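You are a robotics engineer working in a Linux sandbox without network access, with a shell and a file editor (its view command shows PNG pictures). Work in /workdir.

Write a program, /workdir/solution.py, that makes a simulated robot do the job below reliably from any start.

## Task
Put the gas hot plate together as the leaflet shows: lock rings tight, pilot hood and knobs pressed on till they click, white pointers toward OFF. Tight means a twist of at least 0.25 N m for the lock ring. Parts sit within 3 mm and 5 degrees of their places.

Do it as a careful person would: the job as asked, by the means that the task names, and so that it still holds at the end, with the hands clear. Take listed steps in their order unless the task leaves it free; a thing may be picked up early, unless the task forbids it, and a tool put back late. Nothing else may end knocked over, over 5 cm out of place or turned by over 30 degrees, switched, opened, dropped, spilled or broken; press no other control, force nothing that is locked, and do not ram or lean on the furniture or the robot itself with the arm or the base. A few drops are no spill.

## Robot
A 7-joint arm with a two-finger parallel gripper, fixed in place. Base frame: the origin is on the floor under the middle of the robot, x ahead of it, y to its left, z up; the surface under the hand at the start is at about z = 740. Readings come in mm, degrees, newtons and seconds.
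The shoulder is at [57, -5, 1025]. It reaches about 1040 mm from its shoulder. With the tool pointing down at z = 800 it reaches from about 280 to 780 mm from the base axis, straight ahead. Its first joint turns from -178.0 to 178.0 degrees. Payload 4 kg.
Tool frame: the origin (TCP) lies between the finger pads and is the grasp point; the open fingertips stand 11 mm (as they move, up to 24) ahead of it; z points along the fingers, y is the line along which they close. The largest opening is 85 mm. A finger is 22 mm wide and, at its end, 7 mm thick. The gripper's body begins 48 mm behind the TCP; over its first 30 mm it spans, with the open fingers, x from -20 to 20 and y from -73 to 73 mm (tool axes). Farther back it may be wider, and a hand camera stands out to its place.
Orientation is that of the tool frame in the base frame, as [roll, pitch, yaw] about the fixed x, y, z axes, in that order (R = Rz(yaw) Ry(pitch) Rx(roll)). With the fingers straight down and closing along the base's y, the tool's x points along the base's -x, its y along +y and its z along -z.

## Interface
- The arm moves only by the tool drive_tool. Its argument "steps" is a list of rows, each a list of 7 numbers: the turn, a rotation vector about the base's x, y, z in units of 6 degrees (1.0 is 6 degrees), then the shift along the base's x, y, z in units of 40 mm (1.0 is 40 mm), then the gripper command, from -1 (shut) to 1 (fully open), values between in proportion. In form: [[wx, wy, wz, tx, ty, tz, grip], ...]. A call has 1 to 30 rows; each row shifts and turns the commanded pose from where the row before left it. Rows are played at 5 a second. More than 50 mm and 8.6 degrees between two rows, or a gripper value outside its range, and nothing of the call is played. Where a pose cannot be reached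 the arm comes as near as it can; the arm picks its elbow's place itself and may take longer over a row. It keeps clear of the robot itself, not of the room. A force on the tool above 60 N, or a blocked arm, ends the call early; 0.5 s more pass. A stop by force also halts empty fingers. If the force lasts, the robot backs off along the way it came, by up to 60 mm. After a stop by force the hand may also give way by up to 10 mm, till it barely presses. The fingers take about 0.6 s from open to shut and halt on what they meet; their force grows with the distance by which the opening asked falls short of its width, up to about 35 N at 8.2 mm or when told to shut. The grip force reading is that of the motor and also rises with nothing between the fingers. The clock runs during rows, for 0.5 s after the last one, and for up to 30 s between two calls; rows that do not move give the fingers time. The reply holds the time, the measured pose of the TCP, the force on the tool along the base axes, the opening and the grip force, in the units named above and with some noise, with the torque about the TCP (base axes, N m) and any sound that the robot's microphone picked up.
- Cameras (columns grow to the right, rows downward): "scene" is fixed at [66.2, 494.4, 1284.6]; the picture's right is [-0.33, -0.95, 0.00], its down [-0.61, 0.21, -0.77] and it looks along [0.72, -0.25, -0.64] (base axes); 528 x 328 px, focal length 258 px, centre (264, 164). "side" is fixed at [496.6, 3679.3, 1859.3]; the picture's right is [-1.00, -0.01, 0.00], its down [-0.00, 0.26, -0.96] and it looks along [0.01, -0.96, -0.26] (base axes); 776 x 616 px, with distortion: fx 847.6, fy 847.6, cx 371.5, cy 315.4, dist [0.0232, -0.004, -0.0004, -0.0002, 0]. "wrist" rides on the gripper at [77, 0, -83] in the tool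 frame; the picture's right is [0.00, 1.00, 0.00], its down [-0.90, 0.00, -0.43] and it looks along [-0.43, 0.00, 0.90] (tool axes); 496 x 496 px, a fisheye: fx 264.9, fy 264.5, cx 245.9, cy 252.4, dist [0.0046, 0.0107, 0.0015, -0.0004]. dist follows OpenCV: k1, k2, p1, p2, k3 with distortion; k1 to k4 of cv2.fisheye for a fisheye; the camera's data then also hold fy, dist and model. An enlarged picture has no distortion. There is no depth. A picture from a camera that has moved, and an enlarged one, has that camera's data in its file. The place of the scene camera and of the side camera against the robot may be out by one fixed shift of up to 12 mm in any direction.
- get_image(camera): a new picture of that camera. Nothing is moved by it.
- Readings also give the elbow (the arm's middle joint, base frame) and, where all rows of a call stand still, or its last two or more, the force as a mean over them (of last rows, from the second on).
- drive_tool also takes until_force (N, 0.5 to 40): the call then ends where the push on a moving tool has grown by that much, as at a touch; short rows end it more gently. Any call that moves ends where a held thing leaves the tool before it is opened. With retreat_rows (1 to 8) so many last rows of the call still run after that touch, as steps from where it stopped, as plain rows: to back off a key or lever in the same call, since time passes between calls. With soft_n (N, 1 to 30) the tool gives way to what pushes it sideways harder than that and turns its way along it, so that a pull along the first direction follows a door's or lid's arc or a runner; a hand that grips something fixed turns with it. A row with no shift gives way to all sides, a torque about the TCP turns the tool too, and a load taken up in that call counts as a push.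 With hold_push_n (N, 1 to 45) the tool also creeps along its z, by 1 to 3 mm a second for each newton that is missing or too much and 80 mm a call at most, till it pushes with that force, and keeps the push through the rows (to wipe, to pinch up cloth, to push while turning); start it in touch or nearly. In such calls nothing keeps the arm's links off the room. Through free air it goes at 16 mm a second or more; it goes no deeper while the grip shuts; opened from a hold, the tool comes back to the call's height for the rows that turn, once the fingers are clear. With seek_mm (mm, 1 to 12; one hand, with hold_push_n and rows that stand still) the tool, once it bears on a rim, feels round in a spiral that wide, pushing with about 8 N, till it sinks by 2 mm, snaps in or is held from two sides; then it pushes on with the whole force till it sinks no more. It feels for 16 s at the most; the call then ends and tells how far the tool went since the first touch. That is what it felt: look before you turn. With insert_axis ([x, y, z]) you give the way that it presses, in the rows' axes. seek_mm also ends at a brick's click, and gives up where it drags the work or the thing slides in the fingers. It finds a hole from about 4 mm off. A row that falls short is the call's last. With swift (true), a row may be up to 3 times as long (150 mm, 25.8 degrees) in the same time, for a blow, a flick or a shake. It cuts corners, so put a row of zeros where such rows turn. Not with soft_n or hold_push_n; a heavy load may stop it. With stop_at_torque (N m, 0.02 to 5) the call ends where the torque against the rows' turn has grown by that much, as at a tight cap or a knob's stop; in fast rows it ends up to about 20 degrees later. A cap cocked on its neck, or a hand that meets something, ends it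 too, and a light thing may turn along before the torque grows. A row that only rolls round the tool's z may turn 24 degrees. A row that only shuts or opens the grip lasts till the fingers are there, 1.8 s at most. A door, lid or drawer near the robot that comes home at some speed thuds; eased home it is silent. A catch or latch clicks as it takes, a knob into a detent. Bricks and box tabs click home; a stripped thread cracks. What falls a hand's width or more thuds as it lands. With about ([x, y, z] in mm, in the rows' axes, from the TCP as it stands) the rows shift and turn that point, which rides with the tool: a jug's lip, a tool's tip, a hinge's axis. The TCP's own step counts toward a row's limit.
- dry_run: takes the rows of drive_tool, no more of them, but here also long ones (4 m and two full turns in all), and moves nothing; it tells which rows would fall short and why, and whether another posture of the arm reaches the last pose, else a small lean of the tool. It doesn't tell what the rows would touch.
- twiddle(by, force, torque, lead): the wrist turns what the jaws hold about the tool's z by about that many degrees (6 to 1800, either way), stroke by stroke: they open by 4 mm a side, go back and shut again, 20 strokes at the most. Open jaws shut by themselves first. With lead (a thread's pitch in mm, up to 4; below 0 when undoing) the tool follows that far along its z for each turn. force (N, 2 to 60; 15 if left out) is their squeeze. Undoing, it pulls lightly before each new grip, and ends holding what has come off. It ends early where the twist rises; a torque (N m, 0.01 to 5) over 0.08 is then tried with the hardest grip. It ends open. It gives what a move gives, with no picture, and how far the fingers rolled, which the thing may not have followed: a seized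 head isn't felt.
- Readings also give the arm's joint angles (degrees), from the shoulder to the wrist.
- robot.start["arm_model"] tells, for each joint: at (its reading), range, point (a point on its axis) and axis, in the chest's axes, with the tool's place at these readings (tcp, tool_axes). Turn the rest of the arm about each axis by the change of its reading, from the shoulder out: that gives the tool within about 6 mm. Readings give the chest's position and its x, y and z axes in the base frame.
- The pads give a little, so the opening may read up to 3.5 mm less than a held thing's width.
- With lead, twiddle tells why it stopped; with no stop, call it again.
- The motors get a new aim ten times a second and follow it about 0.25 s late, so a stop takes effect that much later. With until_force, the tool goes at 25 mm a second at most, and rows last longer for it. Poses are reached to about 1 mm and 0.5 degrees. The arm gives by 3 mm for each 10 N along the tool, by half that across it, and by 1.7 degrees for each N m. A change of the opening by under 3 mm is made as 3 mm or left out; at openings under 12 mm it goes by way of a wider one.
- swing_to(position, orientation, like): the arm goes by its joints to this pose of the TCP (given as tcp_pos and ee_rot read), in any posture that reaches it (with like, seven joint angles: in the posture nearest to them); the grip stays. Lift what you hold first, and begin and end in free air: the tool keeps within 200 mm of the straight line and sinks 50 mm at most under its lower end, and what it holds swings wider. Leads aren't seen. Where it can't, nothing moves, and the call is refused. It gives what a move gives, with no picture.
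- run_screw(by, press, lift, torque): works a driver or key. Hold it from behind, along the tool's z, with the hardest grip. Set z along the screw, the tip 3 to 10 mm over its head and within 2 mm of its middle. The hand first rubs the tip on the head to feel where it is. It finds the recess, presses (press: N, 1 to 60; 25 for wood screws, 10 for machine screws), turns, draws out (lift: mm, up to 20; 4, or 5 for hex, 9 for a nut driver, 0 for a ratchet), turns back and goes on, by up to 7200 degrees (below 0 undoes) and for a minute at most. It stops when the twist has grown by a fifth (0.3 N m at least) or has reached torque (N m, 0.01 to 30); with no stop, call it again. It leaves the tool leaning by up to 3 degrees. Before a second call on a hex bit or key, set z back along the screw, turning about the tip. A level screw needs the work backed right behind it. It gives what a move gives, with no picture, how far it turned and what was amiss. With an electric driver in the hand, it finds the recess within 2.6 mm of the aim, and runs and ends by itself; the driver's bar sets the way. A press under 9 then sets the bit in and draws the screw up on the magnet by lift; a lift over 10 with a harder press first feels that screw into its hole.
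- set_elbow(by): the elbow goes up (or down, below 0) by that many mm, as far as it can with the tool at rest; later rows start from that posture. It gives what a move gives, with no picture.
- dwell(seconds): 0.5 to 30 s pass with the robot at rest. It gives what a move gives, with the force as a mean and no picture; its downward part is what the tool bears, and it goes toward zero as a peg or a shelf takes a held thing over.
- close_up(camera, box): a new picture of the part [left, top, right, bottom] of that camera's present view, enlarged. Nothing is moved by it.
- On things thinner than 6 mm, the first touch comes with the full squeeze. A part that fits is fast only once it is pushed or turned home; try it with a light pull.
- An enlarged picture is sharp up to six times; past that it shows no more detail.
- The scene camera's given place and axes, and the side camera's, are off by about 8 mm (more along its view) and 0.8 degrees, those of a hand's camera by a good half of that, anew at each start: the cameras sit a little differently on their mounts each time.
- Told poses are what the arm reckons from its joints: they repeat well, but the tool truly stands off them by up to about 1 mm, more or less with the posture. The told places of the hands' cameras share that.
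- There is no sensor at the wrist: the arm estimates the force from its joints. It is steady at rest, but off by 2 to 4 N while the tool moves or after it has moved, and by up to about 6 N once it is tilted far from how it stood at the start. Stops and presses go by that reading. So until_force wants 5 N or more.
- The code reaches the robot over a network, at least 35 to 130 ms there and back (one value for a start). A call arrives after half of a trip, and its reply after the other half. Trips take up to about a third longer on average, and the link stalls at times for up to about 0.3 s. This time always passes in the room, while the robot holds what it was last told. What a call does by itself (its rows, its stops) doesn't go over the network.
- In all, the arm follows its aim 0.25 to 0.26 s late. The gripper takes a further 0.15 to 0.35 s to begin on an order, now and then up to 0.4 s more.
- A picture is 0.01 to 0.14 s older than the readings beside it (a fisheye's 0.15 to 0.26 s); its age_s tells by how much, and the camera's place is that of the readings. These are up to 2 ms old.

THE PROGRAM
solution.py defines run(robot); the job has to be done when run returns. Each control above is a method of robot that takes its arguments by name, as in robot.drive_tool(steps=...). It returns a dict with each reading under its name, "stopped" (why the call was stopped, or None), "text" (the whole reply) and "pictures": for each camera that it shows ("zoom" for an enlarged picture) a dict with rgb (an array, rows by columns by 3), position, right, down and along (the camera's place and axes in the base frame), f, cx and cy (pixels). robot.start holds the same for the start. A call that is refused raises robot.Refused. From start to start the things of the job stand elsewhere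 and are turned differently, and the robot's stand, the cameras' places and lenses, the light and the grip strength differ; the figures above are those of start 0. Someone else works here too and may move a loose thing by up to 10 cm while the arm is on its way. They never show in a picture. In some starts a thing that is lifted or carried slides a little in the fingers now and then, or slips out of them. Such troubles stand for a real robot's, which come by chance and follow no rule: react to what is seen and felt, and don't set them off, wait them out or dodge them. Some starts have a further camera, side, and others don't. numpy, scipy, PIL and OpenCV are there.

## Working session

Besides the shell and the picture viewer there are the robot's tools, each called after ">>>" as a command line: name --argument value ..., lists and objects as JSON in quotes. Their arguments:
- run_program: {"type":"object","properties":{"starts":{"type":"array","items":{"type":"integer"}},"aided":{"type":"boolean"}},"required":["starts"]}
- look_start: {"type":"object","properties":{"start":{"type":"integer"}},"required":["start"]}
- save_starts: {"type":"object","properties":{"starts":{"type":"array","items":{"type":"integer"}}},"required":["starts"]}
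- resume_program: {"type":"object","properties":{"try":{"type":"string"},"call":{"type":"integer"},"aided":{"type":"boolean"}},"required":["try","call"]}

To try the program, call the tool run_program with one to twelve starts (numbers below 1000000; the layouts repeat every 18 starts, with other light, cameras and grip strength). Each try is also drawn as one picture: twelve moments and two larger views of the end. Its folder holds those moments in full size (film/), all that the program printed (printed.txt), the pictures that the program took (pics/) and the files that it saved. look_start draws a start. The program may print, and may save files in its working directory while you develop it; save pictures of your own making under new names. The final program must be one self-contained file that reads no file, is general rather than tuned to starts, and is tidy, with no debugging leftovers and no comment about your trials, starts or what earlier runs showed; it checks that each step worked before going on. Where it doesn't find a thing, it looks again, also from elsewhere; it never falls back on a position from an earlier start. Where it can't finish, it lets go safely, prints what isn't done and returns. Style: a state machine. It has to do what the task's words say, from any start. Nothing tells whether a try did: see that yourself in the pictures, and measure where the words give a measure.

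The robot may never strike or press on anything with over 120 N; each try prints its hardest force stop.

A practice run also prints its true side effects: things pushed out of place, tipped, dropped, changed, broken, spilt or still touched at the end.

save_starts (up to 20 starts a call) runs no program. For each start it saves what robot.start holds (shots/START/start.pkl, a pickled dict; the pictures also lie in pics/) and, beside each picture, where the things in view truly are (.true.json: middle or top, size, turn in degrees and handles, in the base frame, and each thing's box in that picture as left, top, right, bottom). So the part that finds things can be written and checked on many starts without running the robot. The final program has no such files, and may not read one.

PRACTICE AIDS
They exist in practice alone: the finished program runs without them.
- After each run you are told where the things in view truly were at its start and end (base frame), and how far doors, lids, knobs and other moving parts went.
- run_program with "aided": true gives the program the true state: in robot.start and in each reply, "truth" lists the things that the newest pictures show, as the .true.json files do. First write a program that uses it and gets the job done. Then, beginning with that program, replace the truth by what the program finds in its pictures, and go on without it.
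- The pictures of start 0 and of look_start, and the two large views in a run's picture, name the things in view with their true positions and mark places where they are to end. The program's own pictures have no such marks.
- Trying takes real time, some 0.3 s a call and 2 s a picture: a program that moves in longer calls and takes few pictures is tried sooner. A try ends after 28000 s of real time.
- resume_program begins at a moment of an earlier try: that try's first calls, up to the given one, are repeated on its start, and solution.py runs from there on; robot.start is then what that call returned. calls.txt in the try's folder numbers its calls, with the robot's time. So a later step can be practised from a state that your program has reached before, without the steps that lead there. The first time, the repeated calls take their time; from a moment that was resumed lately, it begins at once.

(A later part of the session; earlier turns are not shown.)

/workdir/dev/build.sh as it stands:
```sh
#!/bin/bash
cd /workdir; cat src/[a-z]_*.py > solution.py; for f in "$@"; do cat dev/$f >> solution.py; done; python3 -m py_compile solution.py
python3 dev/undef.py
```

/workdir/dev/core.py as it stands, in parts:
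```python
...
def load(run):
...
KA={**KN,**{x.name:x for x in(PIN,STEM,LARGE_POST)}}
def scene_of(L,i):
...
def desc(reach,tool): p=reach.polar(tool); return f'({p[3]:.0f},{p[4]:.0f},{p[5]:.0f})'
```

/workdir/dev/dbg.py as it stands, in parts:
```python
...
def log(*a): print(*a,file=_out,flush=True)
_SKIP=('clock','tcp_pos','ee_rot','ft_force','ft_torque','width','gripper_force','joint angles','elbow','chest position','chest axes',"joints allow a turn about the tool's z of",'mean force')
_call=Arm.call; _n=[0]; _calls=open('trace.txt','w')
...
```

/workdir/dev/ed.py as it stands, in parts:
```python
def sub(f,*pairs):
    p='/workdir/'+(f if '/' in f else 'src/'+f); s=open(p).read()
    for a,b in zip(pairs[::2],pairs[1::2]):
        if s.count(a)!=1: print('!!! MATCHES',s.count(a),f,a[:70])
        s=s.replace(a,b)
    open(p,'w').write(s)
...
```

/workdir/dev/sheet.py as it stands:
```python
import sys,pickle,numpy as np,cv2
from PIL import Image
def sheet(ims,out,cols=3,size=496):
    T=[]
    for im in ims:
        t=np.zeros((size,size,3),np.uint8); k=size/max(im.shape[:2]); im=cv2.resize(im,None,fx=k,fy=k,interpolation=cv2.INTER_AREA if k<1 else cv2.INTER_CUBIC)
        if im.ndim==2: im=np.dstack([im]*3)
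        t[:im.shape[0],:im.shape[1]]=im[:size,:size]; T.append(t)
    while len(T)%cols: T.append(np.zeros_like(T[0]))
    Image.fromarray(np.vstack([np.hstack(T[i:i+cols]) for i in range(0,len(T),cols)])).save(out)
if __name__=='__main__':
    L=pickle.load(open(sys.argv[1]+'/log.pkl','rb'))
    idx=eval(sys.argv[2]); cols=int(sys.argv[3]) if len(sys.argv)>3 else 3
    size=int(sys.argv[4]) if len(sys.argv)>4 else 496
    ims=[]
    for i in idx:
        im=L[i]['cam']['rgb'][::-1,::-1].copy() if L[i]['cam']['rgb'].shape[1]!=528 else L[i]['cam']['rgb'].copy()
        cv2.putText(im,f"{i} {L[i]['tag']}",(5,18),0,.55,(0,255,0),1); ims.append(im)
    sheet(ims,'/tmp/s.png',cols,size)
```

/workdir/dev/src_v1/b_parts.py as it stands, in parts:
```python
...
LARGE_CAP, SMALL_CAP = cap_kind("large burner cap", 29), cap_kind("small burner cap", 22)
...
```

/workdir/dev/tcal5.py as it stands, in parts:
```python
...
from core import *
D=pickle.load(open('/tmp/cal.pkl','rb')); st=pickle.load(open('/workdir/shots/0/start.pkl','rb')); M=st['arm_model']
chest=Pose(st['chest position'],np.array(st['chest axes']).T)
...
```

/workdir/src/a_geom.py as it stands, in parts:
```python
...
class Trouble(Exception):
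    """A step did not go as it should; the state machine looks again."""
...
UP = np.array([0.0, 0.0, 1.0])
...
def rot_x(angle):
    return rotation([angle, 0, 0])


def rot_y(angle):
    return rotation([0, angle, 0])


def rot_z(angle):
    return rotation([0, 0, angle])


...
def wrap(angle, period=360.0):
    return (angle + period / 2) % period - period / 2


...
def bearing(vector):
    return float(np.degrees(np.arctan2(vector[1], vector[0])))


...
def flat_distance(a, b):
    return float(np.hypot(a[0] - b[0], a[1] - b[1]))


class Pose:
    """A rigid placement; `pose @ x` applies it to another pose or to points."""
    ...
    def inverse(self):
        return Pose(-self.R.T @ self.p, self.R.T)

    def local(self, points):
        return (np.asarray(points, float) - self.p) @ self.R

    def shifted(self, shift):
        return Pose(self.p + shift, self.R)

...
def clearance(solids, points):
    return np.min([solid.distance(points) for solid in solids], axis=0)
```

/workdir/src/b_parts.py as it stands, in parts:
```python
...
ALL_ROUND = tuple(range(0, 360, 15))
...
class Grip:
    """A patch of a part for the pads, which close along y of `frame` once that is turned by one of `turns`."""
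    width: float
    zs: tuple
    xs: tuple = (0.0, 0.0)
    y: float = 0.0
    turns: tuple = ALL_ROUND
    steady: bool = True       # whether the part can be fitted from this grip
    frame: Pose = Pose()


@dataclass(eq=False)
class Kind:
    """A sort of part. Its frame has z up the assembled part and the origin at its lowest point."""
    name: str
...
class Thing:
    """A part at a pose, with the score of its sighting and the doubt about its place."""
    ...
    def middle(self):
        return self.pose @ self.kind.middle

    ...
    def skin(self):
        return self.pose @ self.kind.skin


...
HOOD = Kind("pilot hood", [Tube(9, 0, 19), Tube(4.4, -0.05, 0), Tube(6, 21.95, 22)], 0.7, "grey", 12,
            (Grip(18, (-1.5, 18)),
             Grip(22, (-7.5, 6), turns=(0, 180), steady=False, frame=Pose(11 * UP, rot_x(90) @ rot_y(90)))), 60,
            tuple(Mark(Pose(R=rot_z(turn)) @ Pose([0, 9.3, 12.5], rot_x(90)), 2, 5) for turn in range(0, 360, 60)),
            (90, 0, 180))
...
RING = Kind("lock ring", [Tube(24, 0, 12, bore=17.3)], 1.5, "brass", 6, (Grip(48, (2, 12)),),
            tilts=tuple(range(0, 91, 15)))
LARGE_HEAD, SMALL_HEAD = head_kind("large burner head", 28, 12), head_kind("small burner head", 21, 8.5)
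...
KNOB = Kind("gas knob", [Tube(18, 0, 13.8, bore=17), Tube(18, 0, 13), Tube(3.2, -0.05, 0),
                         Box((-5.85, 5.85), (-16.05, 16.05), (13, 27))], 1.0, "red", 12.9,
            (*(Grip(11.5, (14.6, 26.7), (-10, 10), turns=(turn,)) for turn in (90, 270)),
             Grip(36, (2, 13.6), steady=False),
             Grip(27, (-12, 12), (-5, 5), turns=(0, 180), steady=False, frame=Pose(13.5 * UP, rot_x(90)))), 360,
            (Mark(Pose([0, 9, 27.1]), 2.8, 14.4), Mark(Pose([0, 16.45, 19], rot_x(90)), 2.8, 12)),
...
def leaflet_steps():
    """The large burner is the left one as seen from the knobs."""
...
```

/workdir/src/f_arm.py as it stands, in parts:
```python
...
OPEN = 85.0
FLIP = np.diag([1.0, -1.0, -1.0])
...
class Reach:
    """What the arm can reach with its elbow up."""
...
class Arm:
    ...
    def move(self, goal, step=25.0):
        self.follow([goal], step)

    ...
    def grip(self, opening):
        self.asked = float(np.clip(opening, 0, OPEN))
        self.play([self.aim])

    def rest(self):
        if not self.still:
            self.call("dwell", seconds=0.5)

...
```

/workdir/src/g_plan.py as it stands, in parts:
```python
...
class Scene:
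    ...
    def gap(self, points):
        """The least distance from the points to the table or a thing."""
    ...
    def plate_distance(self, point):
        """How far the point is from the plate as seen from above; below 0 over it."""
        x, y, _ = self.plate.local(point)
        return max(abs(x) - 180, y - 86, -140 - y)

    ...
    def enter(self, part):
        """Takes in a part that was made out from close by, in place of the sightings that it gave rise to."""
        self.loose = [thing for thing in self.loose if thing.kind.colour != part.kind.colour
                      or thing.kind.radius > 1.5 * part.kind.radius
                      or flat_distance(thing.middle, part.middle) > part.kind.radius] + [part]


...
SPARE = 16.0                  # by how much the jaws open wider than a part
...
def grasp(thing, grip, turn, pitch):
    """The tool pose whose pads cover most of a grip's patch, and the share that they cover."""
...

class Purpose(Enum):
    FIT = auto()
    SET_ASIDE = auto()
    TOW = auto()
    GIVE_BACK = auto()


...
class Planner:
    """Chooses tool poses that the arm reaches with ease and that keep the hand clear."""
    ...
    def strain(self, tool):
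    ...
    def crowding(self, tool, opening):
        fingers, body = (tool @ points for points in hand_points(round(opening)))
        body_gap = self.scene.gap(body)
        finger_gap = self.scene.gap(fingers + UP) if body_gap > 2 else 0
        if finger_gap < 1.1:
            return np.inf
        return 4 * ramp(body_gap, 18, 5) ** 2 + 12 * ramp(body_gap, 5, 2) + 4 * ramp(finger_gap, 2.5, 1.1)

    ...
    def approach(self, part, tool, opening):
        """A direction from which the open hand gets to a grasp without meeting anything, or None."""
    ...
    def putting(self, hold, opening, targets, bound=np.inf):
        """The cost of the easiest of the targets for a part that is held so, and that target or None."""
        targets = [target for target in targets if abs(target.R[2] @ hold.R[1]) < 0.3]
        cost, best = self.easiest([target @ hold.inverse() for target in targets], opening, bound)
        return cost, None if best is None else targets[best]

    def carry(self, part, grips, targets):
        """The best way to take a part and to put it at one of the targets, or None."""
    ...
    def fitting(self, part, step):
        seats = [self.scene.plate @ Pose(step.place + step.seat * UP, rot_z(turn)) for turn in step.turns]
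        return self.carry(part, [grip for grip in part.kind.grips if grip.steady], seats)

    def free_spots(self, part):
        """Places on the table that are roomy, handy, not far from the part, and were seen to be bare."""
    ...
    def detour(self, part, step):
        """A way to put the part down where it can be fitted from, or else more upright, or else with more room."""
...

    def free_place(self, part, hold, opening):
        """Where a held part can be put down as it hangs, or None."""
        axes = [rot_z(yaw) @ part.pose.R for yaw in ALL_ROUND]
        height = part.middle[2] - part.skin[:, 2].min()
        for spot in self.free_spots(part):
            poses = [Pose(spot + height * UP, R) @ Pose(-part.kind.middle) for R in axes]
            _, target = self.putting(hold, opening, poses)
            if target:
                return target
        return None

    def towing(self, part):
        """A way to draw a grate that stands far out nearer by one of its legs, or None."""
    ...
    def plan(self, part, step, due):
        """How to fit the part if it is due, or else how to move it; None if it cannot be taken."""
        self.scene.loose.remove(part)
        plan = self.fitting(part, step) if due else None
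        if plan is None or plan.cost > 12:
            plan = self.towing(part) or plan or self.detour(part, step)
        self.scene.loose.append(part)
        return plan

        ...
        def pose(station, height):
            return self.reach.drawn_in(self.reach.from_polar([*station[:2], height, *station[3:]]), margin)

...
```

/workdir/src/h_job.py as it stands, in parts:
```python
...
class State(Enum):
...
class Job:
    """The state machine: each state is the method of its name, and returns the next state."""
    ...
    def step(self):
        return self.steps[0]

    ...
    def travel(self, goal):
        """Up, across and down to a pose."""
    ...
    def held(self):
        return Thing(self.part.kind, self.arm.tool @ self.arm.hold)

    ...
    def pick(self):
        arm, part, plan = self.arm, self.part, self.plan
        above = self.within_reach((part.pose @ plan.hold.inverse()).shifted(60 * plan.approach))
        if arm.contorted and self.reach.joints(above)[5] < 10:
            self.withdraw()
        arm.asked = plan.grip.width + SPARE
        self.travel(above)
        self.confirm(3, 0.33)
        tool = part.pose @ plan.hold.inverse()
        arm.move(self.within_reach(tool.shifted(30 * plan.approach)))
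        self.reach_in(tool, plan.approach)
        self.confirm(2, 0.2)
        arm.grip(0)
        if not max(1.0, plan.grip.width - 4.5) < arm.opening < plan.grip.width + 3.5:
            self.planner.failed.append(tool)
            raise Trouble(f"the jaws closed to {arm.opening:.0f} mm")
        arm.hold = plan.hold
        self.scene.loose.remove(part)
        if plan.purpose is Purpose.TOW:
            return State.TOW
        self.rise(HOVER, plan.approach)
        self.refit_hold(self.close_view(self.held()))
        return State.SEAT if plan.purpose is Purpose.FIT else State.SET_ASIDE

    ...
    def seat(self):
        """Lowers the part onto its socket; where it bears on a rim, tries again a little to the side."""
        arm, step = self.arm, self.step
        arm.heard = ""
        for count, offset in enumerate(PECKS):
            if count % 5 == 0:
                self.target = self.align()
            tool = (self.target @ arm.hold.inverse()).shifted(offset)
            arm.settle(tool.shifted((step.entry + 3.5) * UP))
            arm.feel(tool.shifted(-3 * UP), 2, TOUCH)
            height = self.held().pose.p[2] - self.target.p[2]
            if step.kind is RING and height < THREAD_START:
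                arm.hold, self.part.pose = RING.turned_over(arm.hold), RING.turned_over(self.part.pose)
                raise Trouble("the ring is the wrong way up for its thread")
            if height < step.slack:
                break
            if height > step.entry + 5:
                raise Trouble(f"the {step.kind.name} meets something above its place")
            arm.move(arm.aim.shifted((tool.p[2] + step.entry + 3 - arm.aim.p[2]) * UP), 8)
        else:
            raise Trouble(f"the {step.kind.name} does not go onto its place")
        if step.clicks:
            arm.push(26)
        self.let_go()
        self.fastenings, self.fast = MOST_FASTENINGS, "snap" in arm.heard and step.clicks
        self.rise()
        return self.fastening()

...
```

View /tmp/s.png

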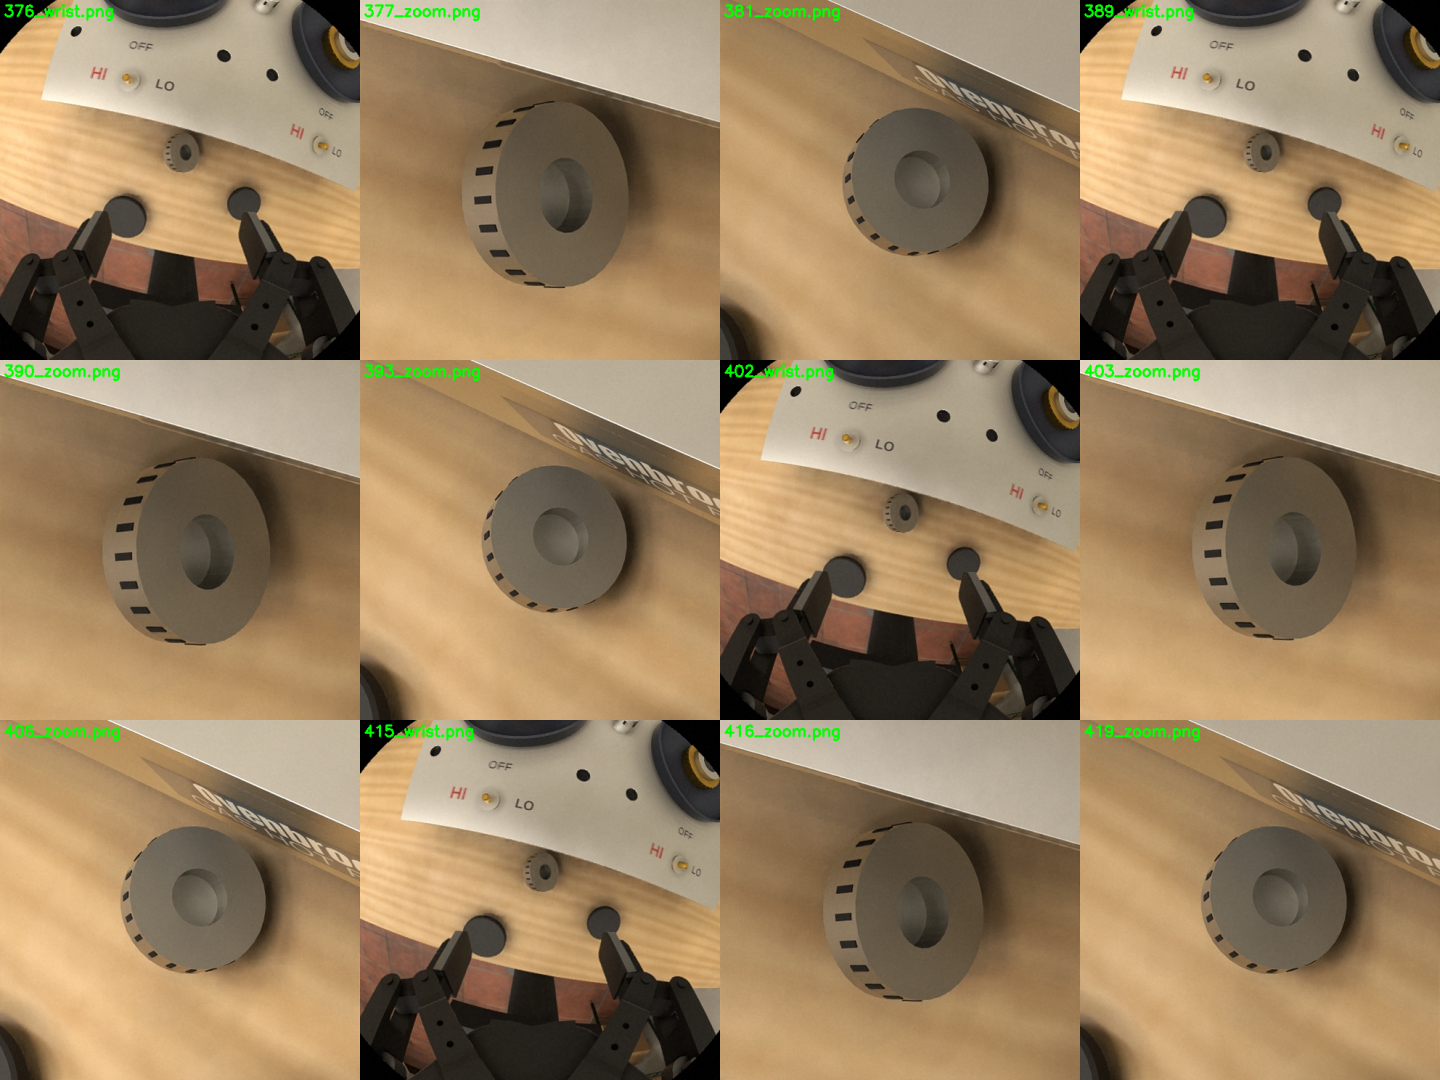

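```bash
cd /workdir/dev; python3 - <<'E'
from ed import *
sub('b_parts.py','''    frame: Pose = Pose()


@dataclass(eq=False)
class Kind:''','''    frame: Pose = Pose()
    give: float = 4.5         # how much less than the width the jaws may read on the part


@dataclass(eq=False)
class Kind:''')
sub('g_plan.py','''class Purpose(Enum):''','''def pinches(thing):
    """Grips across the whole of a thing as it lies, in each level direction; it may turn as they close."""
    grips = []
    for yaw, aside in product(range(0, 180, 15), (0, -6, 6)):
        frame = Pose(thing.middle, rot_z(yaw))
        points = frame.local(thing.skin)
        (_, near, foot), (_, far, _) = points.min(0), points.max(0)
        ends = [points[np.abs(points[:, 1] - side) < 0.7].mean(0) for side in (near, far)]
        x, _, z = np.mean(ends, axis=0)
        if far - near < OPEN - SPARE and abs(ends[1][0] - ends[0][0]) < 8:
            grips.append(Grip(far - near, (foot + 1.5, max(z, foot + 2) + 4), (x + aside, x + aside), (near + far) / 2,
                              (0, 180), False, thing.pose.inverse() @ frame, far - near))
    return grips


class Purpose(Enum):''','''    def free_place(self, part, hold, opening):
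        """Where a held part can be put down as it hangs, or None."""
        axes = [rot_z(yaw) @ part.pose.R for yaw in ALL_ROUND]
        height = part.middle[2] - part.skin[:, 2].min()
        for spot in self.free_spots(part):
            poses = [Pose(spot + height * UP, R) @ Pose(-part.kind.middle) for R in axes]
            _, target = self.putting(hold, opening, poses)
            if target:
                return target
        return None
''','''    def free_places(self, part):
        """For each free spot, the poses in which the part rests there with the tilt that it has."""
        height = part.middle[2] - part.skin[:, 2].min()
        return [[Pose(spot + height * UP, rot_z(yaw) @ part.pose.R) @ Pose(-part.kind.middle) for yaw in ALL_ROUND]
                for spot in self.free_spots(part)]

    def free_place(self, part, hold, opening):
        """Where a held part can be put down as it hangs, or None."""
        targets = (self.putting(hold, opening, poses)[1] for poses in self.free_places(part))
        return next(filter(None, targets), None)

    def rescue(self, part):
        """A way to take a part anyhow out of a place in which its own grips have no room, or None."""
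        plans = (self.carry(part, pinches(part), poses) for poses in self.free_places(part)[:2])
        return next((replace(plan, purpose=Purpose.SET_ASIDE) for plan in plans if plan), None)
''','''            plan = self.towing(part) or plan or self.detour(part, step)
''','''            plan = self.towing(part) or plan or self.detour(part, step) or self.rescue(part)
''')
sub('h_job.py','max(1.0, plan.grip.width - 4.5)','max(1.0, plan.grip.width - plan.grip.give)')
E
cat > tmc.py <<'E'
import sys,time; sys.path.insert(0,'/workdir/dev')
from core import *
rng=np.random.default_rng(int(sys.argv[2])); N=int(sys.argv[3])
L=load(sys.argv[1]); steps=leaflet_steps()
RESTS={HOOD:[90,90,0],RING:[0],LARGE_HEAD:[180,37],SMALL_HEAD:[180,44],LARGE_CAP:[180,19],SMALL_CAP:[180,27],KNOB:[0,90,131,90]}
def resting(kind,tilt,xy,level):
    R=rot_z(rng.uniform(0,360))@rot_y(tilt)@rot_z(rng.uniform(0,360) if kind is KNOB and tilt==90 else 0)
    mid=np.array([*xy,level-((kind.skin-kind.middle)@R[2]).min()]); return Thing(kind,Pose(mid-R@kind.middle,R))
res=Counter()
for n in range(N):
    k=rng.choice([0,3,4,5,6,7,8,11,12]); step=steps[k]; kind=step.kind
    i=[i for i,l in enumerate(L) if l['st'] and l['st']['left']==13-k and l['st']['hold'] is not None][-1]
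    sc,reach=scene_of(L,i); pl=Planner(sc,reach)
    while True:
        where=rng.choice(['wall','top'])
        xy=(sc.plate@[rng.uniform(-230,230),rng.uniform(-190,150),0])[:2]; d=sc.plate_distance([*xy,0])
        if (where=='top')!=(d<-8) or d>kind.extent+12: continue
        if where=='wall' and (sc.plate.local([*xy,0])[1]+27)*sc.plate.local(reach.shoulder)[1]<0 and abs(sc.plate.local([*xy,0])[0])<180: continue
        part=resting(kind,rng.choice(RESTS[kind]),xy,sc.table if where=='wall' else sc.plate.p[2])
        g=sc.gap(part.skin[part.skin[:,2]>part.skin[:,2].min()+4]+[0,0,25*0]) ; up=part.skin[part.skin[:,2]>part.skin[:,2].min()+3]
        if sc.gap(up)>0.3 and min(clearance(t.kind.solids,t.pose.local(up+[0,0,0])).min() for t in [sc.body]*int(where=='wall')+sc.fitted)<12 and sc.gap(part.skin+70*UP)>0 and sc.gap(part.skin+45*UP)>0 and sc.gap(part.skin+25*UP)>0: break
    t=time.time(); p=pl.fitting(part,step); how='fit'
    if not p: p=pl.detour(part,step); how='detour'
    t1=time.time()
    if not p: p=pl.rescue(part); how='rescue'
    if not p: how='NONE'
    res[where,how]+=1
    if how in('rescue','NONE'): print(n,kind.name,k,where,'tilt %.0f'%part.pose.tilt,'axis %.0f'%wrap(bearing(part.pose.R[:,2])-sc.plate.yaw),np.round(sc.plate.local(part.middle)),how,('%.1f w%.0f %s'%(p.cost,p.grip.width,desc(reach,part.pose@p.hold.inverse())) if p else ''),'%.0f+%.0fs'%(t1-t,time.time()-t1),flush=True)
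print(sorted(res.items()))
E
(timeout 560 python3 tmc.py 027_start115 1 60 > /tmp/a.txt 2>&1 &  timeout 560 python3 tmc.py 021_start36 2 60 > /tmp/b.txt 2>&1; wait); cat /tmp/a.txt /tmp/b.txt
```

```text
14 gas knob 11 top tilt 131 axis 130 [-147.  -92.   14.] rescue 4.1 w43 (2,5,-22) 16+1s
24 gas knob 12 top tilt 0 axis 91 [-132.  -92.   14.] NONE  31+8s
40 small burner cap 8 wall tilt 27 axis -160 [  56. -172.  -60.] rescue 2.4 w43 (-0,0,-1) 8+1s
45 small burner cap 8 wall tilt 27 axis -96 [-205.  -35.  -60.] rescue 3.8 w42 (-0,-0,64) 7+2s
57 gas knob 12 wall tilt 90 axis -121 [-206. -122.  -52.] rescue 5.5 w43 (-5,2,72) 15+1s
[((np.str_('top'), 'NONE'), 1), ((np.str_('top'), 'detour'), 17), ((np.str_('top'), 'fit'), 23), ((np.str_('top'), 'rescue'), 1), ((np.str_('wall'), 'detour'), 12), ((np.str_('wall'), 'fit'), 3), ((np.str_('wall'), 'rescue'), 3)]
0 gas knob 11 wall tilt 131 axis -37 [-144. -171.  -56.] rescue 3.7 w43 (-4,-9,-24) 18+1s
5 large burner cap 7 wall tilt 19 axis -99 [-211.   48.  -61.] rescue 7.9 w57 (10,-3,72) 7+2s
13 gas knob 12 wall tilt 90 axis -116 [-208.   33.  -52.] rescue 14.1 w43 (-30,2,86) 11+1s
16 gas knob 11 top tilt 90 axis 31 [-2. 77. 18.] NONE  15+2s
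33 large burner head 5 wall tilt 37 axis 7 [  86. -172.  -53.] rescue 4.4 w52 (1,-5,6) 5+2s
37 large burner head 5 wall tilt 37 axis 56 [-211.   18.  -53.] rescue 3.8 w54 (5,-2,70) 4+1s
40 gas knob 11 wall tilt 90 axis 121 [-203.  -93.  -52.] rescue 11.1 w41 (-19,23,40) 13+2s
41 lock ring 3 wall tilt 0 axis 86 [ 211. -113.  -64.] rescue 30.4 w48 (58,16,106) 17+3s
44 lock ring 4 wall tilt 0 axis 86 [205.  97. -64.] NONE  11+4s
48 gas knob 12 top tilt 90 axis 64 [-123. -119.   18.] rescue 8.0 w38 (-19,-5,106) 22+2s
56 gas knob 11 wall tilt 131 axis 158 [-203.  111.  -56.] NONE  15+2s
[((np.str_('top'), 'NONE'), 1), ((np.str_('top'), 'detour'), 14), ((np.str_('top'), 'fit'), 18), ((np.str_('top'), 'rescue'), 1), ((np.str_('wall'), 'NONE'), 2), ((np.str_('wall'), 'detour'), 9), ((np.str_('wall'), 'fit'), 8), ((np.str_('wall'), 'rescue'), 7)]
```

```bash
cd /workdir/dev; cat drop.py; cat > resume.py <<'E'

DONE=6; LOST=[479,98]
_R=Reach.__init__
def _r(self,start): _R(self,_START)
Reach.__init__=_r
_cal0=Job.calibrate
def _cal1(self):
    r=_cal0(self)
    for _ in range(DONE):
        s=self.steps.pop(0); self.scene.fitted.append(Thing(s.kind,self.scene.plate@Pose(s.place+s.seat*UP)))
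    k=self.step.kind; self.disturbed.add(k); self.suspects=[Thing(k,Pose([*LOST,self.scene.table]),.5,12)]
    return r
Job.calibrate=_cal1
_cs=Job.complete_step
def _cs1(self,look): _cs(self,look); return State.FINISH
Job.complete_step=_cs1
E
python3 - <<'E'
import pickle
s=pickle.load(open('/workdir/shots/0/start.pkl','rb'))
open('/workdir/dev/resume.py','a').write('_START='+repr({k:s[k] for k in('arm_model','chest position','chest axes')})+'\n')
E
tail -1 resume.py | cut -c1-200; ./build.sh dbg.py resume.py
```

```text
# ---- forced drops, to practise the recovery
_rng=[None]; _dropped=set(); _count=Counter(); _fuse=[None]
DROP_SHARE=1.0
_call2=Arm.call
def _dropcall(self,control,**a):
    j=_job[0]
    if control=='drive_tool' and self.hold is not None and j.scene and _tag[0][:4]=='seat' and len(j.steps) not in _dropped:
        if _rng[0] is None: _rng[0]=np.random.default_rng(int(abs(j.scene.plate.p[0])*1000)+SEED)
        _dropped.add(len(j.steps)); rows=a['steps']
        if _rng[0].random()<DROP_SHARE and any(w in j.step.kind.name for w in DROP_KINDS):
            k=int(_rng[0].integers(0,len(rows)+1)); wide=min(1,(self.opening+14)/42.5-1)
            a['steps']=rows[:k]+[[*r[:6],wide] for r in rows[k:k+1]][:1]
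            a['steps']=a['steps'][:27]+[[0,0,0,0,0,0,wide]]*2
            _call2(self,control,**a); r=_call2(self,control,steps=[[0,0,0,0,0,.4,wide],[0,0,0,0,0,.4,wide],[0,0,0,0,0,0,wide],[0,0,0,0,0,0,-1.0]]); r=_call2(self,"dwell",seconds=1.0)
            log('   DROPPED',j.step.kind.name,'at',self.tool.p,'row',k,'of',len(rows)); return r
    return _call2(self,control,**a)
Arm.call=_dropcall
_choose=Job.choose
def _dchoose(self):
    _count[len(self.steps)]+=1
    if self.steps and (_count[len(self.steps)]>10 or self.surveys>2):
        log('GIVEUP',self.step.kind.name); self.steps.pop(0); self.suspects=[]; self.surveys=0
    return _choose(self)
Job.choose=_dchoose
MOST_TROUBLES,MOST_STATES=60,400
SEED=5; DROP_KINDS=[""]; FLIP_FIRST=False
_locate=Job.locate
def _dlocate(self):
    if FLIP_FIRST and len(self.steps)==10 and 10 not in _dropped and self.part.kind is RING:
        _dropped.add(10); self.part=Thing(RING,RING.turned_over(self.part.pose),.9,3); log('   DROPPED flipring at')
    return _locate(self)
Job.locate=_dlocate
_START={'arm_model': {'at': [-30.11, 24.93, -64.4, 89.83, 22.76, 79.64, 143.66], 'range': [[-175.0, 175.0], [-126.0, 126.0], [-175.0, 175.0], [2.0, 145.0], [-175.0, 175.0], [-117.0, 117.0], [-175.0, 1
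```

>>> resume_program --try "026_start115" --call 329 --aided true

```text
start 115: the program ran to its end; ended at 988 s after 195 calls; force stops 0; side effects: none; picture: runs/031_start115/film.png
truly, at the start (base frame, mm): gas hot plate middle [627.0, 59.0, 786.0], turned -91.0 degrees; drip bowl middle [462.0, 335.0, 748.0], turned -89.0 degrees; large burner head middle [399.0, -100.0, 752.0], turned -61.0 degrees; large burner cap middle [382.0, 146.0, 747.0], turned -104.0 degrees; pan grate middle [687.0, 424.0, 771.0], turned -68.0 degrees; drip bowl middle [481.0, -242.0, 748.0], turned -11.0 degrees; small burner head middle [404.0, 224.0, 752.0], turned -79.0 degrees; small burner cap middle [437.0, 2.0, 747.0], turned -93.0 degrees; pan grate middle [647.0, -225.0, 771.0], turned -92.0 degrees; lock ring middle [402.0, 445.0, 746.0], turned -157.0 degrees; gas knob middle [394.0, 540.0, 753.0], turned -77.0 degrees; lock ring middle [413.0, -379.0, 746.0], turned 60.0 degrees; gas knob middle [757.0, -345.0, 753.0], turned -95.0 degrees; pilot hood middle [427.0, 77.0, 749.0], turned 125.0 degrees; leaflet middle [908.0, 97.0, 873.0], turned -88.0 degrees
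truly, at the end (base frame, mm): gas hot plate middle [627.0, 59.0, 786.0], turned -91.0 degrees; drip bowl middle [649.0, 151.0, 818.0], turned -121.0 degrees; large burner head middle [647.0, 150.0, 832.0], turned -33.0 degrees; large burner cap middle [382.0, 146.0, 747.0], turned -104.0 degrees; pan grate middle [687.0, 424.0, 771.0], turned -68.0 degrees; drip bowl middle [644.0, -33.0, 818.0], turned 15.0 degrees; small burner head middle [643.0, -33.0, 832.0], turned -16.0 degrees; small burner cap middle [437.0, 2.0, 747.0], turned -93.0 degrees; pan grate middle [647.0, -225.0, 771.0], turned -92.0 degrees; lock ring middle [643.0, -34.0, 819.0], turned 139.0 degrees; gas knob middle [394.0, 540.0, 753.0], turned -77.0 degrees; lock ring middle [648.0, 150.0, 819.0], turned 82.0 degrees; gas knob middle [757.0, -345.0, 753.0], turned -95.0 degrees; pilot hood middle [645.0, 58.0, 825.0], turned -79.0 degrees
PICK: the small burner head does not sit well in the fingers
Not done: large burner cap, small burner cap, pan grate, pan grate, gas knob, gas knob
```

```bash
cd /workdir/runs/031_start115; cut -c1-190 out.txt
```

```text
FIND_PLATE pilot hood #0 t=684.3
CALIBRATE pilot hood #3 t=686.9
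   feel True left [ 0.34  0.12 14.71] F [-0.1, -0.3, -0.3] 
   plate [645.3   58.47 809.9 ] yaw -91.3 tilt 0.0 mount [-2.39  1.83 -1.67] [ 0.13 -0.33 -0.72]
SURVEY small burner head #22 t=720.9
   loose [('cap', 0.88), ('cap', 0.87), ('knob', 0.86), ('knob', 0.85), ('grate', 0.66), ('grate', 0.64), ('cap', 0.61)]
LOCATE small burner head #132 t=871.9
   pic 44 TUMBLED s0.81 d [ 0.2 -0.2 -0.2] turn [ 0.1 -7.7 15.2] tilt 42.2 err [-0.4 -0.3  0.6] true yaw -90.0 tilt 42 foot 727.0
   plan SET_ASIDE42  30.2 w39.1281692964461 (13,-27,-154) (8,29,-16)
PICK small burner head #140 t=886.5
   pic 45 head s0.82 d [-0.6  0.2 -0.1] turn [0.  0.  0.4] tilt 42.2 err [-1.  -0.1  0.5] true yaw -90.0 tilt 42 foot 727.0
   pic 46 head s0.86 d [-1.2 -0.8 -0.1] turn [ 0.   0.  -5.8] tilt 42.2 err [-1.2  0.1  0.4] true yaw -86.0 tilt 43 foot 728.0
   pic 47 hold s0.25 d [-0.1 -0.2 -2.6] turn [ 4.7 -7.7  0.1] tilt 43.7 err [ 5.7 -6.4 -5.3] true yaw -82.0 tilt 52 foot 774.0
   TROUBLE the small burner head does not sit well in the fingers | #153 dwell   923.1 [468.5, 97.1, 811.6] [-179.9, 30.0, -149.6] F [-2.3, 0.5, -0.3] T [-0.18, -0.25, -0.13] w 35.9 25.4
RECOVER small burner head #154 t=923.1
SET_ASIDE small burner head #155 t=926.1
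   feel True left [-0.06 -0.38  3.95] F [-0.1, 0.3, 0.1] above seat -0.1
LOCATE small burner head #160 t=939.9
   pic 50 TUMBLED s0.90 d [-0.1  0.3 -0.4] turn [ 0.  10.9  8.3] tilt 41.9 err [-0.1  0.1  0.4] true yaw 86.0 tilt 42 foot 728.0
   plan FIT0  3.1 w42 (-14,9,58) (1,-25,3)
PICK small burner head #168 t=949.1
   pic 51 head s0.95 d [ 0.   0.  -0.1] turn [-0.  -0.   0.6] tilt 41.9 err [-0.1  0.1  0.3] true yaw 86.0 tilt 42 foot 728.0
   pic 52 head s0.95 d [ 0.5 -0.1 -0.1] turn [-0.  -0.  -0.6] tilt 41.9 err [0.4 0.  0.2] true yaw 86.0 tilt 42 foot 728.0
   pic 53 hold s0.95 d [ 0.5 -0.1  0.2] turn [-0.2 -0.2  0.1] tilt 42.1 err [-0.2 -0.3 -0.1] true yaw 85.0 tilt 42 foot 772.0
SEAT small burner head #179 t=965.9
   pic 54 hold s0.82 d [ 1.5 -0.1 -4.3] turn [-0.2 -3.9 -0. ] tilt 3.9 err [-0.6  0.1  0.2] true yaw -16.0 tilt 4 foot 852.0
   pic 54 post s0.81 d [-1.  -0.4 -0. ] turn [ 0. -0.  0.] tilt 0.0 
   pic 54 post s0.81 d [-1.  -0.4 -0. ] turn [ 0. -0.  0.] tilt 0.0 
   feel True left [0.04 0.11 2.86] F [-0.6, -0.7, 0.7] above seat -0.1
CHECK small burner head #189 t=981.8
   pic 56 head s0.94 d [ 0.6  1.1 -0.6] turn [ 0.2  0.  -0. ] tilt 0.2 err [-0.3  0.2 -0.7] true yaw -16.0 tilt 0 foot 820.0
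   pic 56 end s0.07 d [-0.1  0.  -0. ] turn [-0. -0. -0.] tilt 179.8 
FINISH large burner cap #193 t=984.9
```

```bash
cd /workdir/dev; cat > t1.py <<'E'
import sys,time; sys.path.insert(0,'/workdir/dev')
from core import *
L=load('031_start115'); sc,reach=scene_of(L,45); pl=Planner(sc,reach)
a,p,R,_=L[45]['st']['part']; part=Thing(KA[a],Pose(p,R)); sc.loose=[t for t in sc.loose if t.kind is not part.kind]
print(part.middle,[(t.kind.name,t.middle) for t in sc.loose]); print([np.round(s) for s in pl.free_spots(part)])
for g in pinches(part):
    yaw=(part.pose@g.frame).yaw
    for turn in g.turns:
        tool,cover=grasp(part,g,turn,0)
        if abs(wrap(yaw,180))<20: print('%.0f'%yaw,turn,'w%.0f'%g.width,np.round(g.xs,1),np.round(g.zs,1),'cover %.2f'%cover,'strain %.1f crowd %.1f'%(pl.strain(tool),pl.crowding(tool,g.width+SPARE)),tool.p,pl.approach(part,tool,g.width+SPARE))
for poses in pl.free_places(part)[:3]:
    p=pl.carry(part,pinches(part),poses); print(p and (p.cost,desc(reach,part.pose@p.hold.inverse()),p.target.p))
E
python3 t1.py
```

```text
[478.63  97.69 754.59] [('large burner cap', array([380.28, 146.82, 747.1 ])), ('small burner cap', array([435.88,   2.06, 747.1 ])), ('gas knob', array([393.88, 538.06, 753.4 ])), ('gas knob', array([ 756.87, -344.5 ,  753.4 ])), ('pan grate', array([ 646.29, -223.76,  770.9 ])), ('pan grate', array([685.62, 424.84, 770.9 ])), ('small burner cap', array([482.65, 104.39, 747.1 ]))]
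[array([416., 269., 740.]), array([388., 341., 740.]), array([409.,  75., 740.])]
-0 0 w41 [1.7 1.7] [-13.    8.4] cover 0.91 strain 0.0 crowd inf [480.37  94.06 763.99] None
-0 180 w41 [1.7 1.7] [-13.    8.4] cover 0.91 strain inf crowd inf [476.88 101.32 763.99] None
-0 0 w41 [-4.3 -4.3] [-13.    8.4] cover 0.91 strain 0.0 crowd inf [474.37  94.06 763.99] None
-0 180 w41 [-4.3 -4.3] [-13.    8.4] cover 0.91 strain inf crowd inf [482.88 101.32 763.99] None
-0 0 w41 [7.7 7.7] [-13.    8.4] cover 0.91 strain 0.0 crowd inf [486.37  94.06 763.99] None
-0 180 w41 [7.7 7.7] [-13.    8.4] cover 0.91 strain inf crowd inf [470.88 101.32 763.99] None
15 0 w39 [0.7 0.7] [-13.    8.4] cover 0.91 strain 0.0 crowd inf [480.37  94.06 764.16] None
15 180 w39 [0.7 0.7] [-13.    8.4] cover 0.91 strain inf crowd inf [476.88 101.32 764.16] None
15 0 w39 [-5.3 -5.3] [-13.    8.4] cover 0.91 strain 0.0 crowd inf [474.58  92.51 764.16] None
15 180 w39 [-5.3 -5.3] [-13.    8.4] cover 0.91 strain inf crowd inf [482.68 102.88 764.16] None
15 0 w39 [6.7 6.7] [-13.    8.4] cover 0.91 strain 0.0 crowd inf [486.17  95.61 764.16] None
15 180 w39 [6.7 6.7] [-13.    8.4] cover 0.91 strain inf crowd inf [471.08  99.77 764.16] None
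165 0 w42 [-2.6 -2.6] [-13.    8.4] cover 0.91 strain 3.7 crowd inf [480.37  94.06 763.79] None
165 180 w42 [-2.6 -2.6] [-13.    8.4] cover 0.91 strain 0.0 crowd inf [476.88 101.32 763.79] None
165 0 w42 [-8.6 -8.6] [-13.    8.4] cover 0.91 strain 3.7 crowd inf [486.17  92.51 763.79] None
165 180 w42 [-8.6 -8.6] [-13.    8.4] cover 0.91 strain 0.0 crowd inf [471.08 102.88 763.79] None
165 0 w42 [3.4 3.4] [-13.    8.4] cover 0.91 strain 3.6 crowd inf [474.58  95.61 763.79] None
165 180 w42 [3.4 3.4] [-13.    8.4] cover 0.91 strain 0.0 crowd inf [482.68  99.77 763.79] None
(np.float64(30.23290494420296), '(13,-27,-154)', array([417.07, 260.97, 745.51]))
(np.float64(30.157921624346688), '(13,-27,-154)', array([392.83, 334.77, 745.51]))
(np.float64(31.05478846798072), '(13,-27,-154)', array([400.73,  73.35, 745.51]))
```

```bash
cd /workdir/dev; python3 - <<'E'
from ed import *
sub('g_plan.py','''        self.loose = [thing for thing in self.loose if thing.kind.colour != part.kind.colour
                      or thing.kind.radius > 1.5 * part.kind.radius
''','''        may_cover = part.kind.large or part.skin[:, 2].min() > self.table + 4
        self.loose = [thing for thing in self.loose if (may_cover and thing.kind.colour != part.kind.colour)
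                      or thing.kind.radius > 1.5 * part.kind.radius
''')
sub('h_job.py','''        else:
            raise Trouble(f"the {step.kind.name} does not go onto its place")
''','''        else:
            self.planner.failed.append(self.target @ arm.hold.inverse())
            raise Trouble(f"the {step.kind.name} does not go onto its place")
''')
E
cat > wall.py <<'E'

# ---- parts let go next to the plate's walls
_rngw=[None]; _done=set(); _count=Counter(); _seat=Job.seat
def _wseat(self):
    k=self.step.kind; arm=self.arm; sc=self.scene
    if k.large or len(self.steps) in _done: return _seat(self)
    _done.add(len(self.steps))
    if _rngw[0] is None: _rngw[0]=np.random.default_rng(int(abs(sc.plate.p[0])*1000)+1)
    g=_rngw[0]; front=-1 if sc.plate.local(self.reach.shoulder)[1]<0 else 1
    for _ in range(300):
        side=g.choice([0,0,1,-1]); gap=k.radius+g.uniform(1,6)
        loc=[side*(180+gap),g.uniform(-110,40),0] if side else [g.uniform(-170,170),(-140-gap) if front<0 else 102+gap,0]
        inward=sc.plate.R@([-side,0,0] if side else [0,-front,0])
        R=rot_z(bearing(inward))@rot_x(g.choice([-22,22]))@rot_y(-g.uniform(15,30))@FLIP
        tool=Pose(R=R); held=Thing(k,tool@arm.hold); p=sc.plate@loc
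        tool=tool.shifted([p[0]-held.middle[0],p[1]-held.middle[1],sc.table+g.uniform(12,28)-held.skin[:,2].min()])
        if np.isfinite(self.planner.strain(tool)+self.planner.crowding(tool,arm.opening+14)) and sc.gap(tool@arm.hold@k.skin)>1 and all(flat_distance(t.middle,p)>t.kind.radius+k.radius+25 for t in sc.loose): break
    else: log('NOWALL'); return _seat(self)
    self.travel(tool.shifted(70*UP)); arm.move(tool,12); arm.hold=None; arm.grip(arm.opening+14); arm.rest()
    log('   DROPPED',k.name,'at',np.round(loc)); arm.move(tool.shifted(70*UP),12)
    return State.SEEK
Job.seat=_wseat
_choose=Job.choose
def _dchoose(self):
    _count[len(self.steps)]+=1
    if self.steps and (_count[len(self.steps)]>7 or self.surveys>2):
        log('GIVEUP',self.step.kind.name); self.steps.pop(0); self.suspects=[]; self.surveys=0
    return _choose(self)
Job.choose=_dchoose
_res=Planner.rescue
def _dres(self,part):
    r=_res(self,part); log('   RESCUE',r is not None); return r
Planner.rescue=_dres
MOST_TROUBLES,MOST_STATES=60,400
E
./build.sh dbg.py wall.py; cat dsumm.py
```

```text
import sys,glob,re
for d in sorted(glob.glob('/workdir/runs/'+sys.argv[1]+'*')):
    L=open(d+'/out.txt').read().split('\n'); print('==',d.split('/')[-1],[l for l in L if l.startswith('FINISH')][-1:] )
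    cur=None
    for l in L+['END']:
        if 'DROPPED' in l or 'has slipped' in l and not cur or l.startswith(('END','GIVEUP','Traceback','TIMEOUT')) or (l.startswith('CHECK') and cur):
            if cur: print('  ',' '.join(cur)[:int(sys.argv[2]) if len(sys.argv)>2 else 420], '-> '+l.split(' #')[0][:30]); cur=None
            elif l.startswith(('GIVEUP','Traceback','TIMEOUT')): print('  ',l)
            if 'DROPPED' in l: cur=[l.split(' at ')[0].split()[-1].upper()]
            elif 'has slipped' in l: cur=['NATURAL']
        elif cur:
            m=re.search(r'pic (\d+) (TUMBLED|examine) s(-?[\d.]+).*? tilt ([\d.]+) (?:err \[(.*?)\] true yaw \S+ tilt (\d+) foot (\d+))?',l)
            if m:
                e=max(abs(float(x)) for x in m[5].split()) if m[5] else 99
                cur.append(f'[p{m[1]} s{m[3]} t{float(m[4]):.0f}/{m[6]} f{m[7]} e{e:.0f}]')
            elif l.startswith('   plan'): cur.append(l.split()[1].replace('SET_ASIDE','A')+':'+re.search(r' (\d+)\.\d w',l)[1])
            elif 'TROUBLE' in l and not (len(cur)==1 and 'slipped' in l): cur.append('!'+l.split('|')[0][11:].replace('the ','')[-28:].strip().replace(' ','_'))
            elif l.startswith(('SURVEY','PRESS','SEEK')) and len(cur)>1: cur.append(l.split()[0])
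```

>>> run_program --starts '[114,115,103,112]' --aided true

```text
start 114: the program ran to its end; ended at 1531 s after 837 calls; force stops 0; side effects: none; picture: runs/032_start114/film.png
truly, at the start (base frame, mm): gas hot plate middle [733.0, -35.0, 786.0], turned -85.0 degrees; drip bowl middle [563.0, 239.0, 748.0], turned -93.0 degrees; large burner head middle [542.0, -227.0, 752.0], turned -90.0 degrees; large burner cap middle [533.0, 63.0, 747.0], turned 134.0 degrees; pan grate middle [841.0, 272.0, 771.0], turned 22.0 degrees; drip bowl middle [552.0, -366.0, 748.0], turned -94.0 degrees; small burner head middle [515.0, 370.0, 752.0], turned 35.0 degrees; small burner cap middle [490.0, -105.0, 747.0], turned -74.0 degrees; pan grate middle [766.0, -365.0, 771.0], turned -89.0 degrees; lock ring middle [566.0, 469.0, 746.0], turned 60.0 degrees; gas knob middle [667.0, 312.0, 753.0], turned 101.0 degrees; lock ring middle [711.0, -497.0, 746.0], turned -13.0 degrees; gas knob middle [552.0, -507.0, 753.0], turned -108.0 degrees; pilot hood middle [484.0, -38.0, 749.0], turned -3.0 degrees
truly, at the end (base frame, mm): gas hot plate middle [733.0, -35.0, 786.0], turned -86.0 degrees; drip bowl middle [744.0, 58.0, 818.0], turned -104.0 degrees; large burner head middle [744.0, 57.0, 832.0], turned -50.0 degrees; large burner cap middle [745.0, 57.0, 844.0], turned -16.0 degrees; pan grate middle [758.0, -126.0, 833.0], turned 4.0 degrees; drip bowl middle [759.0, -126.0, 818.0], turned -90.0 degrees; small burner head middle [759.0, -126.0, 832.0], turned -20.0 degrees; small burner cap middle [759.0, -125.0, 844.0], turned -76.0 degrees; pan grate middle [744.0, 58.0, 833.0], turned -86.0 degrees; lock ring middle [744.0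, 58.0, 819.0], turned -158.0 degrees; gas knob middle [633.0, 49.0, 827.0], turned -86.0 degrees; lock ring middle [759.0, -126.0, 819.0], turned -39.0 degrees; gas knob middle [647.0, -134.0, 827.0], turned -86.0 degrees; pilot hood middle [751.0, -34.0, 825.0], turned 107.0 degrees
The hot plate is put together.

start 115: the program ran to its end; ended at 1796 s after 943 calls; force stops 0; side effects: none; picture: runs/032_start115/film.png
truly, at the start (base frame, mm): gas hot plate middle [627.0, 59.0, 786.0], turned -91.0 degrees; drip bowl middle [462.0, 335.0, 748.0], turned -89.0 degrees; large burner head middle [399.0, -100.0, 752.0], turned -61.0 degrees; large burner cap middle [382.0, 146.0, 747.0], turned -104.0 degrees; pan grate middle [687.0, 424.0, 771.0], turned -68.0 degrees; drip bowl middle [481.0, -242.0, 748.0], turned -11.0 degrees; small burner head middle [404.0, 224.0, 752.0], turned -79.0 degrees; small burner cap middle [437.0, 2.0, 747.0], turned -93.0 degrees; pan grate middle [647.0, -225.0, 771.0], turned -92.0 degrees; lock ring middle [402.0, 445.0, 746.0], turned -157.0 degrees; gas knob middle [394.0, 540.0, 753.0], turned -77.0 degrees; lock ring middle [413.0, -379.0, 746.0], turned 60.0 degrees; gas knob middle [757.0, -345.0, 753.0], turned -95.0 degrees; pilot hood middle [427.0, 77.0, 749.0], turned 125.0 degrees; leaflet middle [908.0, 97.0, 873.0], turned -88.0 degrees
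truly, at the end (base frame, mm): gas hot plate middle [627.0, 59.0, 786.0], turned -91.0 degrees; drip bowl middle [648.0, 152.0, 818.0], turned -120.0 degrees; large burner head middle [648.0, 150.0, 832.0], turned 134.0 degrees; large burner cap middle [647.0, 150.0, 844.0], turned -132.0 degrees; pan grate middle [647.0, 151.0, 833.0], turned -91.0 degrees; drip bowl middle [643.0, -34.0, 818.0], turned 4.0 degrees; small burner head middle [643.0, -34.0, 832.0], turned 126.0 degrees; small burner cap middle [643.0, -34.0, 844.0], turned 35.0 degrees; pan grate middle [644.0, -33.0, 833.0], turned -91.0 degrees; lock ring middle [643.0, -34.0, 819.0], turned 121.0 degrees; gas knob middle [536.0, 153.0, 827.0], turned -91.0 degrees; lock ring middle [648.0, 150.0, 819.0], turned 109.0 degrees; gas knob middle [531.0, -31.0, 827.0], turned -91.0 degrees; pilot hood middle [645.0, 58.0, 825.0], turned -18.0 degrees
PICK: the lock ring is not where it was
PICK: the small burner head does not sit well in the fingers
PICK: the small burner cap is not where it was
The hot plate is put together.

start 103: the program ran to its end; ended at 1585 s after 881 calls; force stops 0; side effects: none; picture: runs/032_start103/film.png
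truly, at the start (base frame, mm): gas hot plate middle [614.0, 311.0, 786.0], turned -51.0 degrees; drip bowl middle [295.0, 411.0, 748.0], turned -52.0 degrees; large burner head middle [541.0, 60.0, 752.0], turned -21.0 degrees; large burner cap middle [423.0, 197.0, 747.0], turned 103.0 degrees; pan grate middle [422.0, 607.0, 771.0], turned 124.0 degrees; drip bowl middle [746.0, 55.0, 748.0], turned -41.0 degrees; small burner head middle [361.0, 289.0, 752.0], turned -93.0 degrees; small burner cap middle [500.0, 141.0, 747.0], turned -16.0 degrees; pan grate middle [901.0, 173.0, 771.0], turned 122.0 degrees; lock ring middle [271.0, 644.0, 746.0], turned 132.0 degrees; gas knob middle [236.0, 523.0, 753.0], turned -167.0 degrees; lock ring middle [991.0, -40.0, 746.0], turned 83.0 degrees; gas knob middle [654.0, -41.0, 753.0], turned -106.0 degrees; pilot hood middle [277.0, 287.0, 749.0], turned -115.0 degrees
truly, at the end (base frame, mm): gas hot plate middle [614.0, 312.0, 786.0], turned -51.0 degrees; drip bowl middle [570.0, 394.0, 818.0], turned -74.0 degrees; large burner head middle [570.0, 395.0, 832.0], turned 122.0 degrees; large burner cap middle [571.0, 395.0, 844.0], turned 97.0 degrees; pan grate middle [571.0, 395.0, 833.0], turned 129.0 degrees; drip bowl middle [687.0, 251.0, 818.0], turned -15.0 degrees; small burner head middle [686.0, 252.0, 832.0], turned -122.0 degrees; small burner cap middle [686.0, 252.0, 844.0], turned 11.0 degrees; pan grate middle [687.0, 252.0, 833.0], turned 129.0 degrees; lock ring middle [570.0, 394.0, 819.0], turned 126.0 degrees; gas knob middle [483.0, 323.0, 827.0], turned -51.0 degrees; lock ring middle [687.0, 252.0, 819.0], turned -95.0 degrees; gas knob middle [600.0, 181.0, 827.0], turned -51.0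 degrees; pilot hood middle [464.0, 283.0, 749.0], turned 172.0 degrees
PICK: the large burner cap is not where it was
SEAT: the part has slipped from the fingers
The hot plate is put together.

start 112: the program ran to its end; ended at 1509 s after 854 calls; force stops 0; side effects: none; picture: runs/032_start112/film.png
truly, at the start (base frame, mm): gas hot plate middle [741.0, -15.0, 786.0], turned 86.0 degrees; drip bowl middle [519.0, 281.0, 748.0], turned -85.0 degrees; large burner head middle [538.0, -116.0, 752.0], turned -64.0 degrees; large burner cap middle [497.0, 91.0, 747.0], turned -8.0 degrees; pan grate middle [766.0, 365.0, 771.0], turned -53.0 degrees; drip bowl middle [541.0, -286.0, 748.0], turned -89.0 degrees; small burner head middle [482.0, 163.0, 752.0], turned -83.0 degrees; small burner cap middle [514.0, -30.0, 747.0], turned -22.0 degrees; pan grate middle [755.0, -394.0, 771.0], turned 56.0 degrees; lock ring middle [614.0, 399.0, 746.0], turned -162.0 degrees; gas knob middle [495.0, 433.0, 753.0], turned 87.0 degrees; lock ring middle [546.0, -483.0, 746.0], turned 19.0 degrees; gas knob middle [536.0, -411.0, 753.0], turned 166.0 degrees; pilot hood middle [474.0, -193.0, 749.0], turned 52.0 degrees
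truly, at the end (base frame, mm): gas hot plate middle [741.0, -15.0, 786.0], turned 86.0 degrees; drip bowl middle [729.0, 77.0, 818.0], turned -118.0 degrees; large burner head middle [715.0, -106.0, 832.0], turned 131.0 degrees; large burner cap middle [715.0, -106.0, 844.0], turned -33.0 degrees; pan grate middle [730.0, 78.0, 833.0], turned -94.0 degrees; drip bowl middle [716.0, -106.0, 818.0], turned -76.0 degrees; small burner head middle [729.0, 77.0, 832.0], turned 36.0 degrees; small burner cap middle [730.0, 78.0, 844.0], turned -4.0 degrees; pan grate middle [717.0, -105.0, 833.0], turned 86.0 degrees; lock ring middle [729.0, 78.0, 819.0], turned 171.0 degrees; gas knob middle [841.0, 69.0, 827.0], turned 86.0 degrees; lock ring middle [716.0, -106.0, 819.0], turned 41.0 degrees; gas knob middle [828.0, -114.0, 827.0], turned 86.0 degrees; pilot hood middle [615.0, -6.0, 749.0], turned 66.0 degrees
PICK: the lock ring is not where it was
SEAT: the gas knob does not sit well in the fingers
The hot plate is put together.
```

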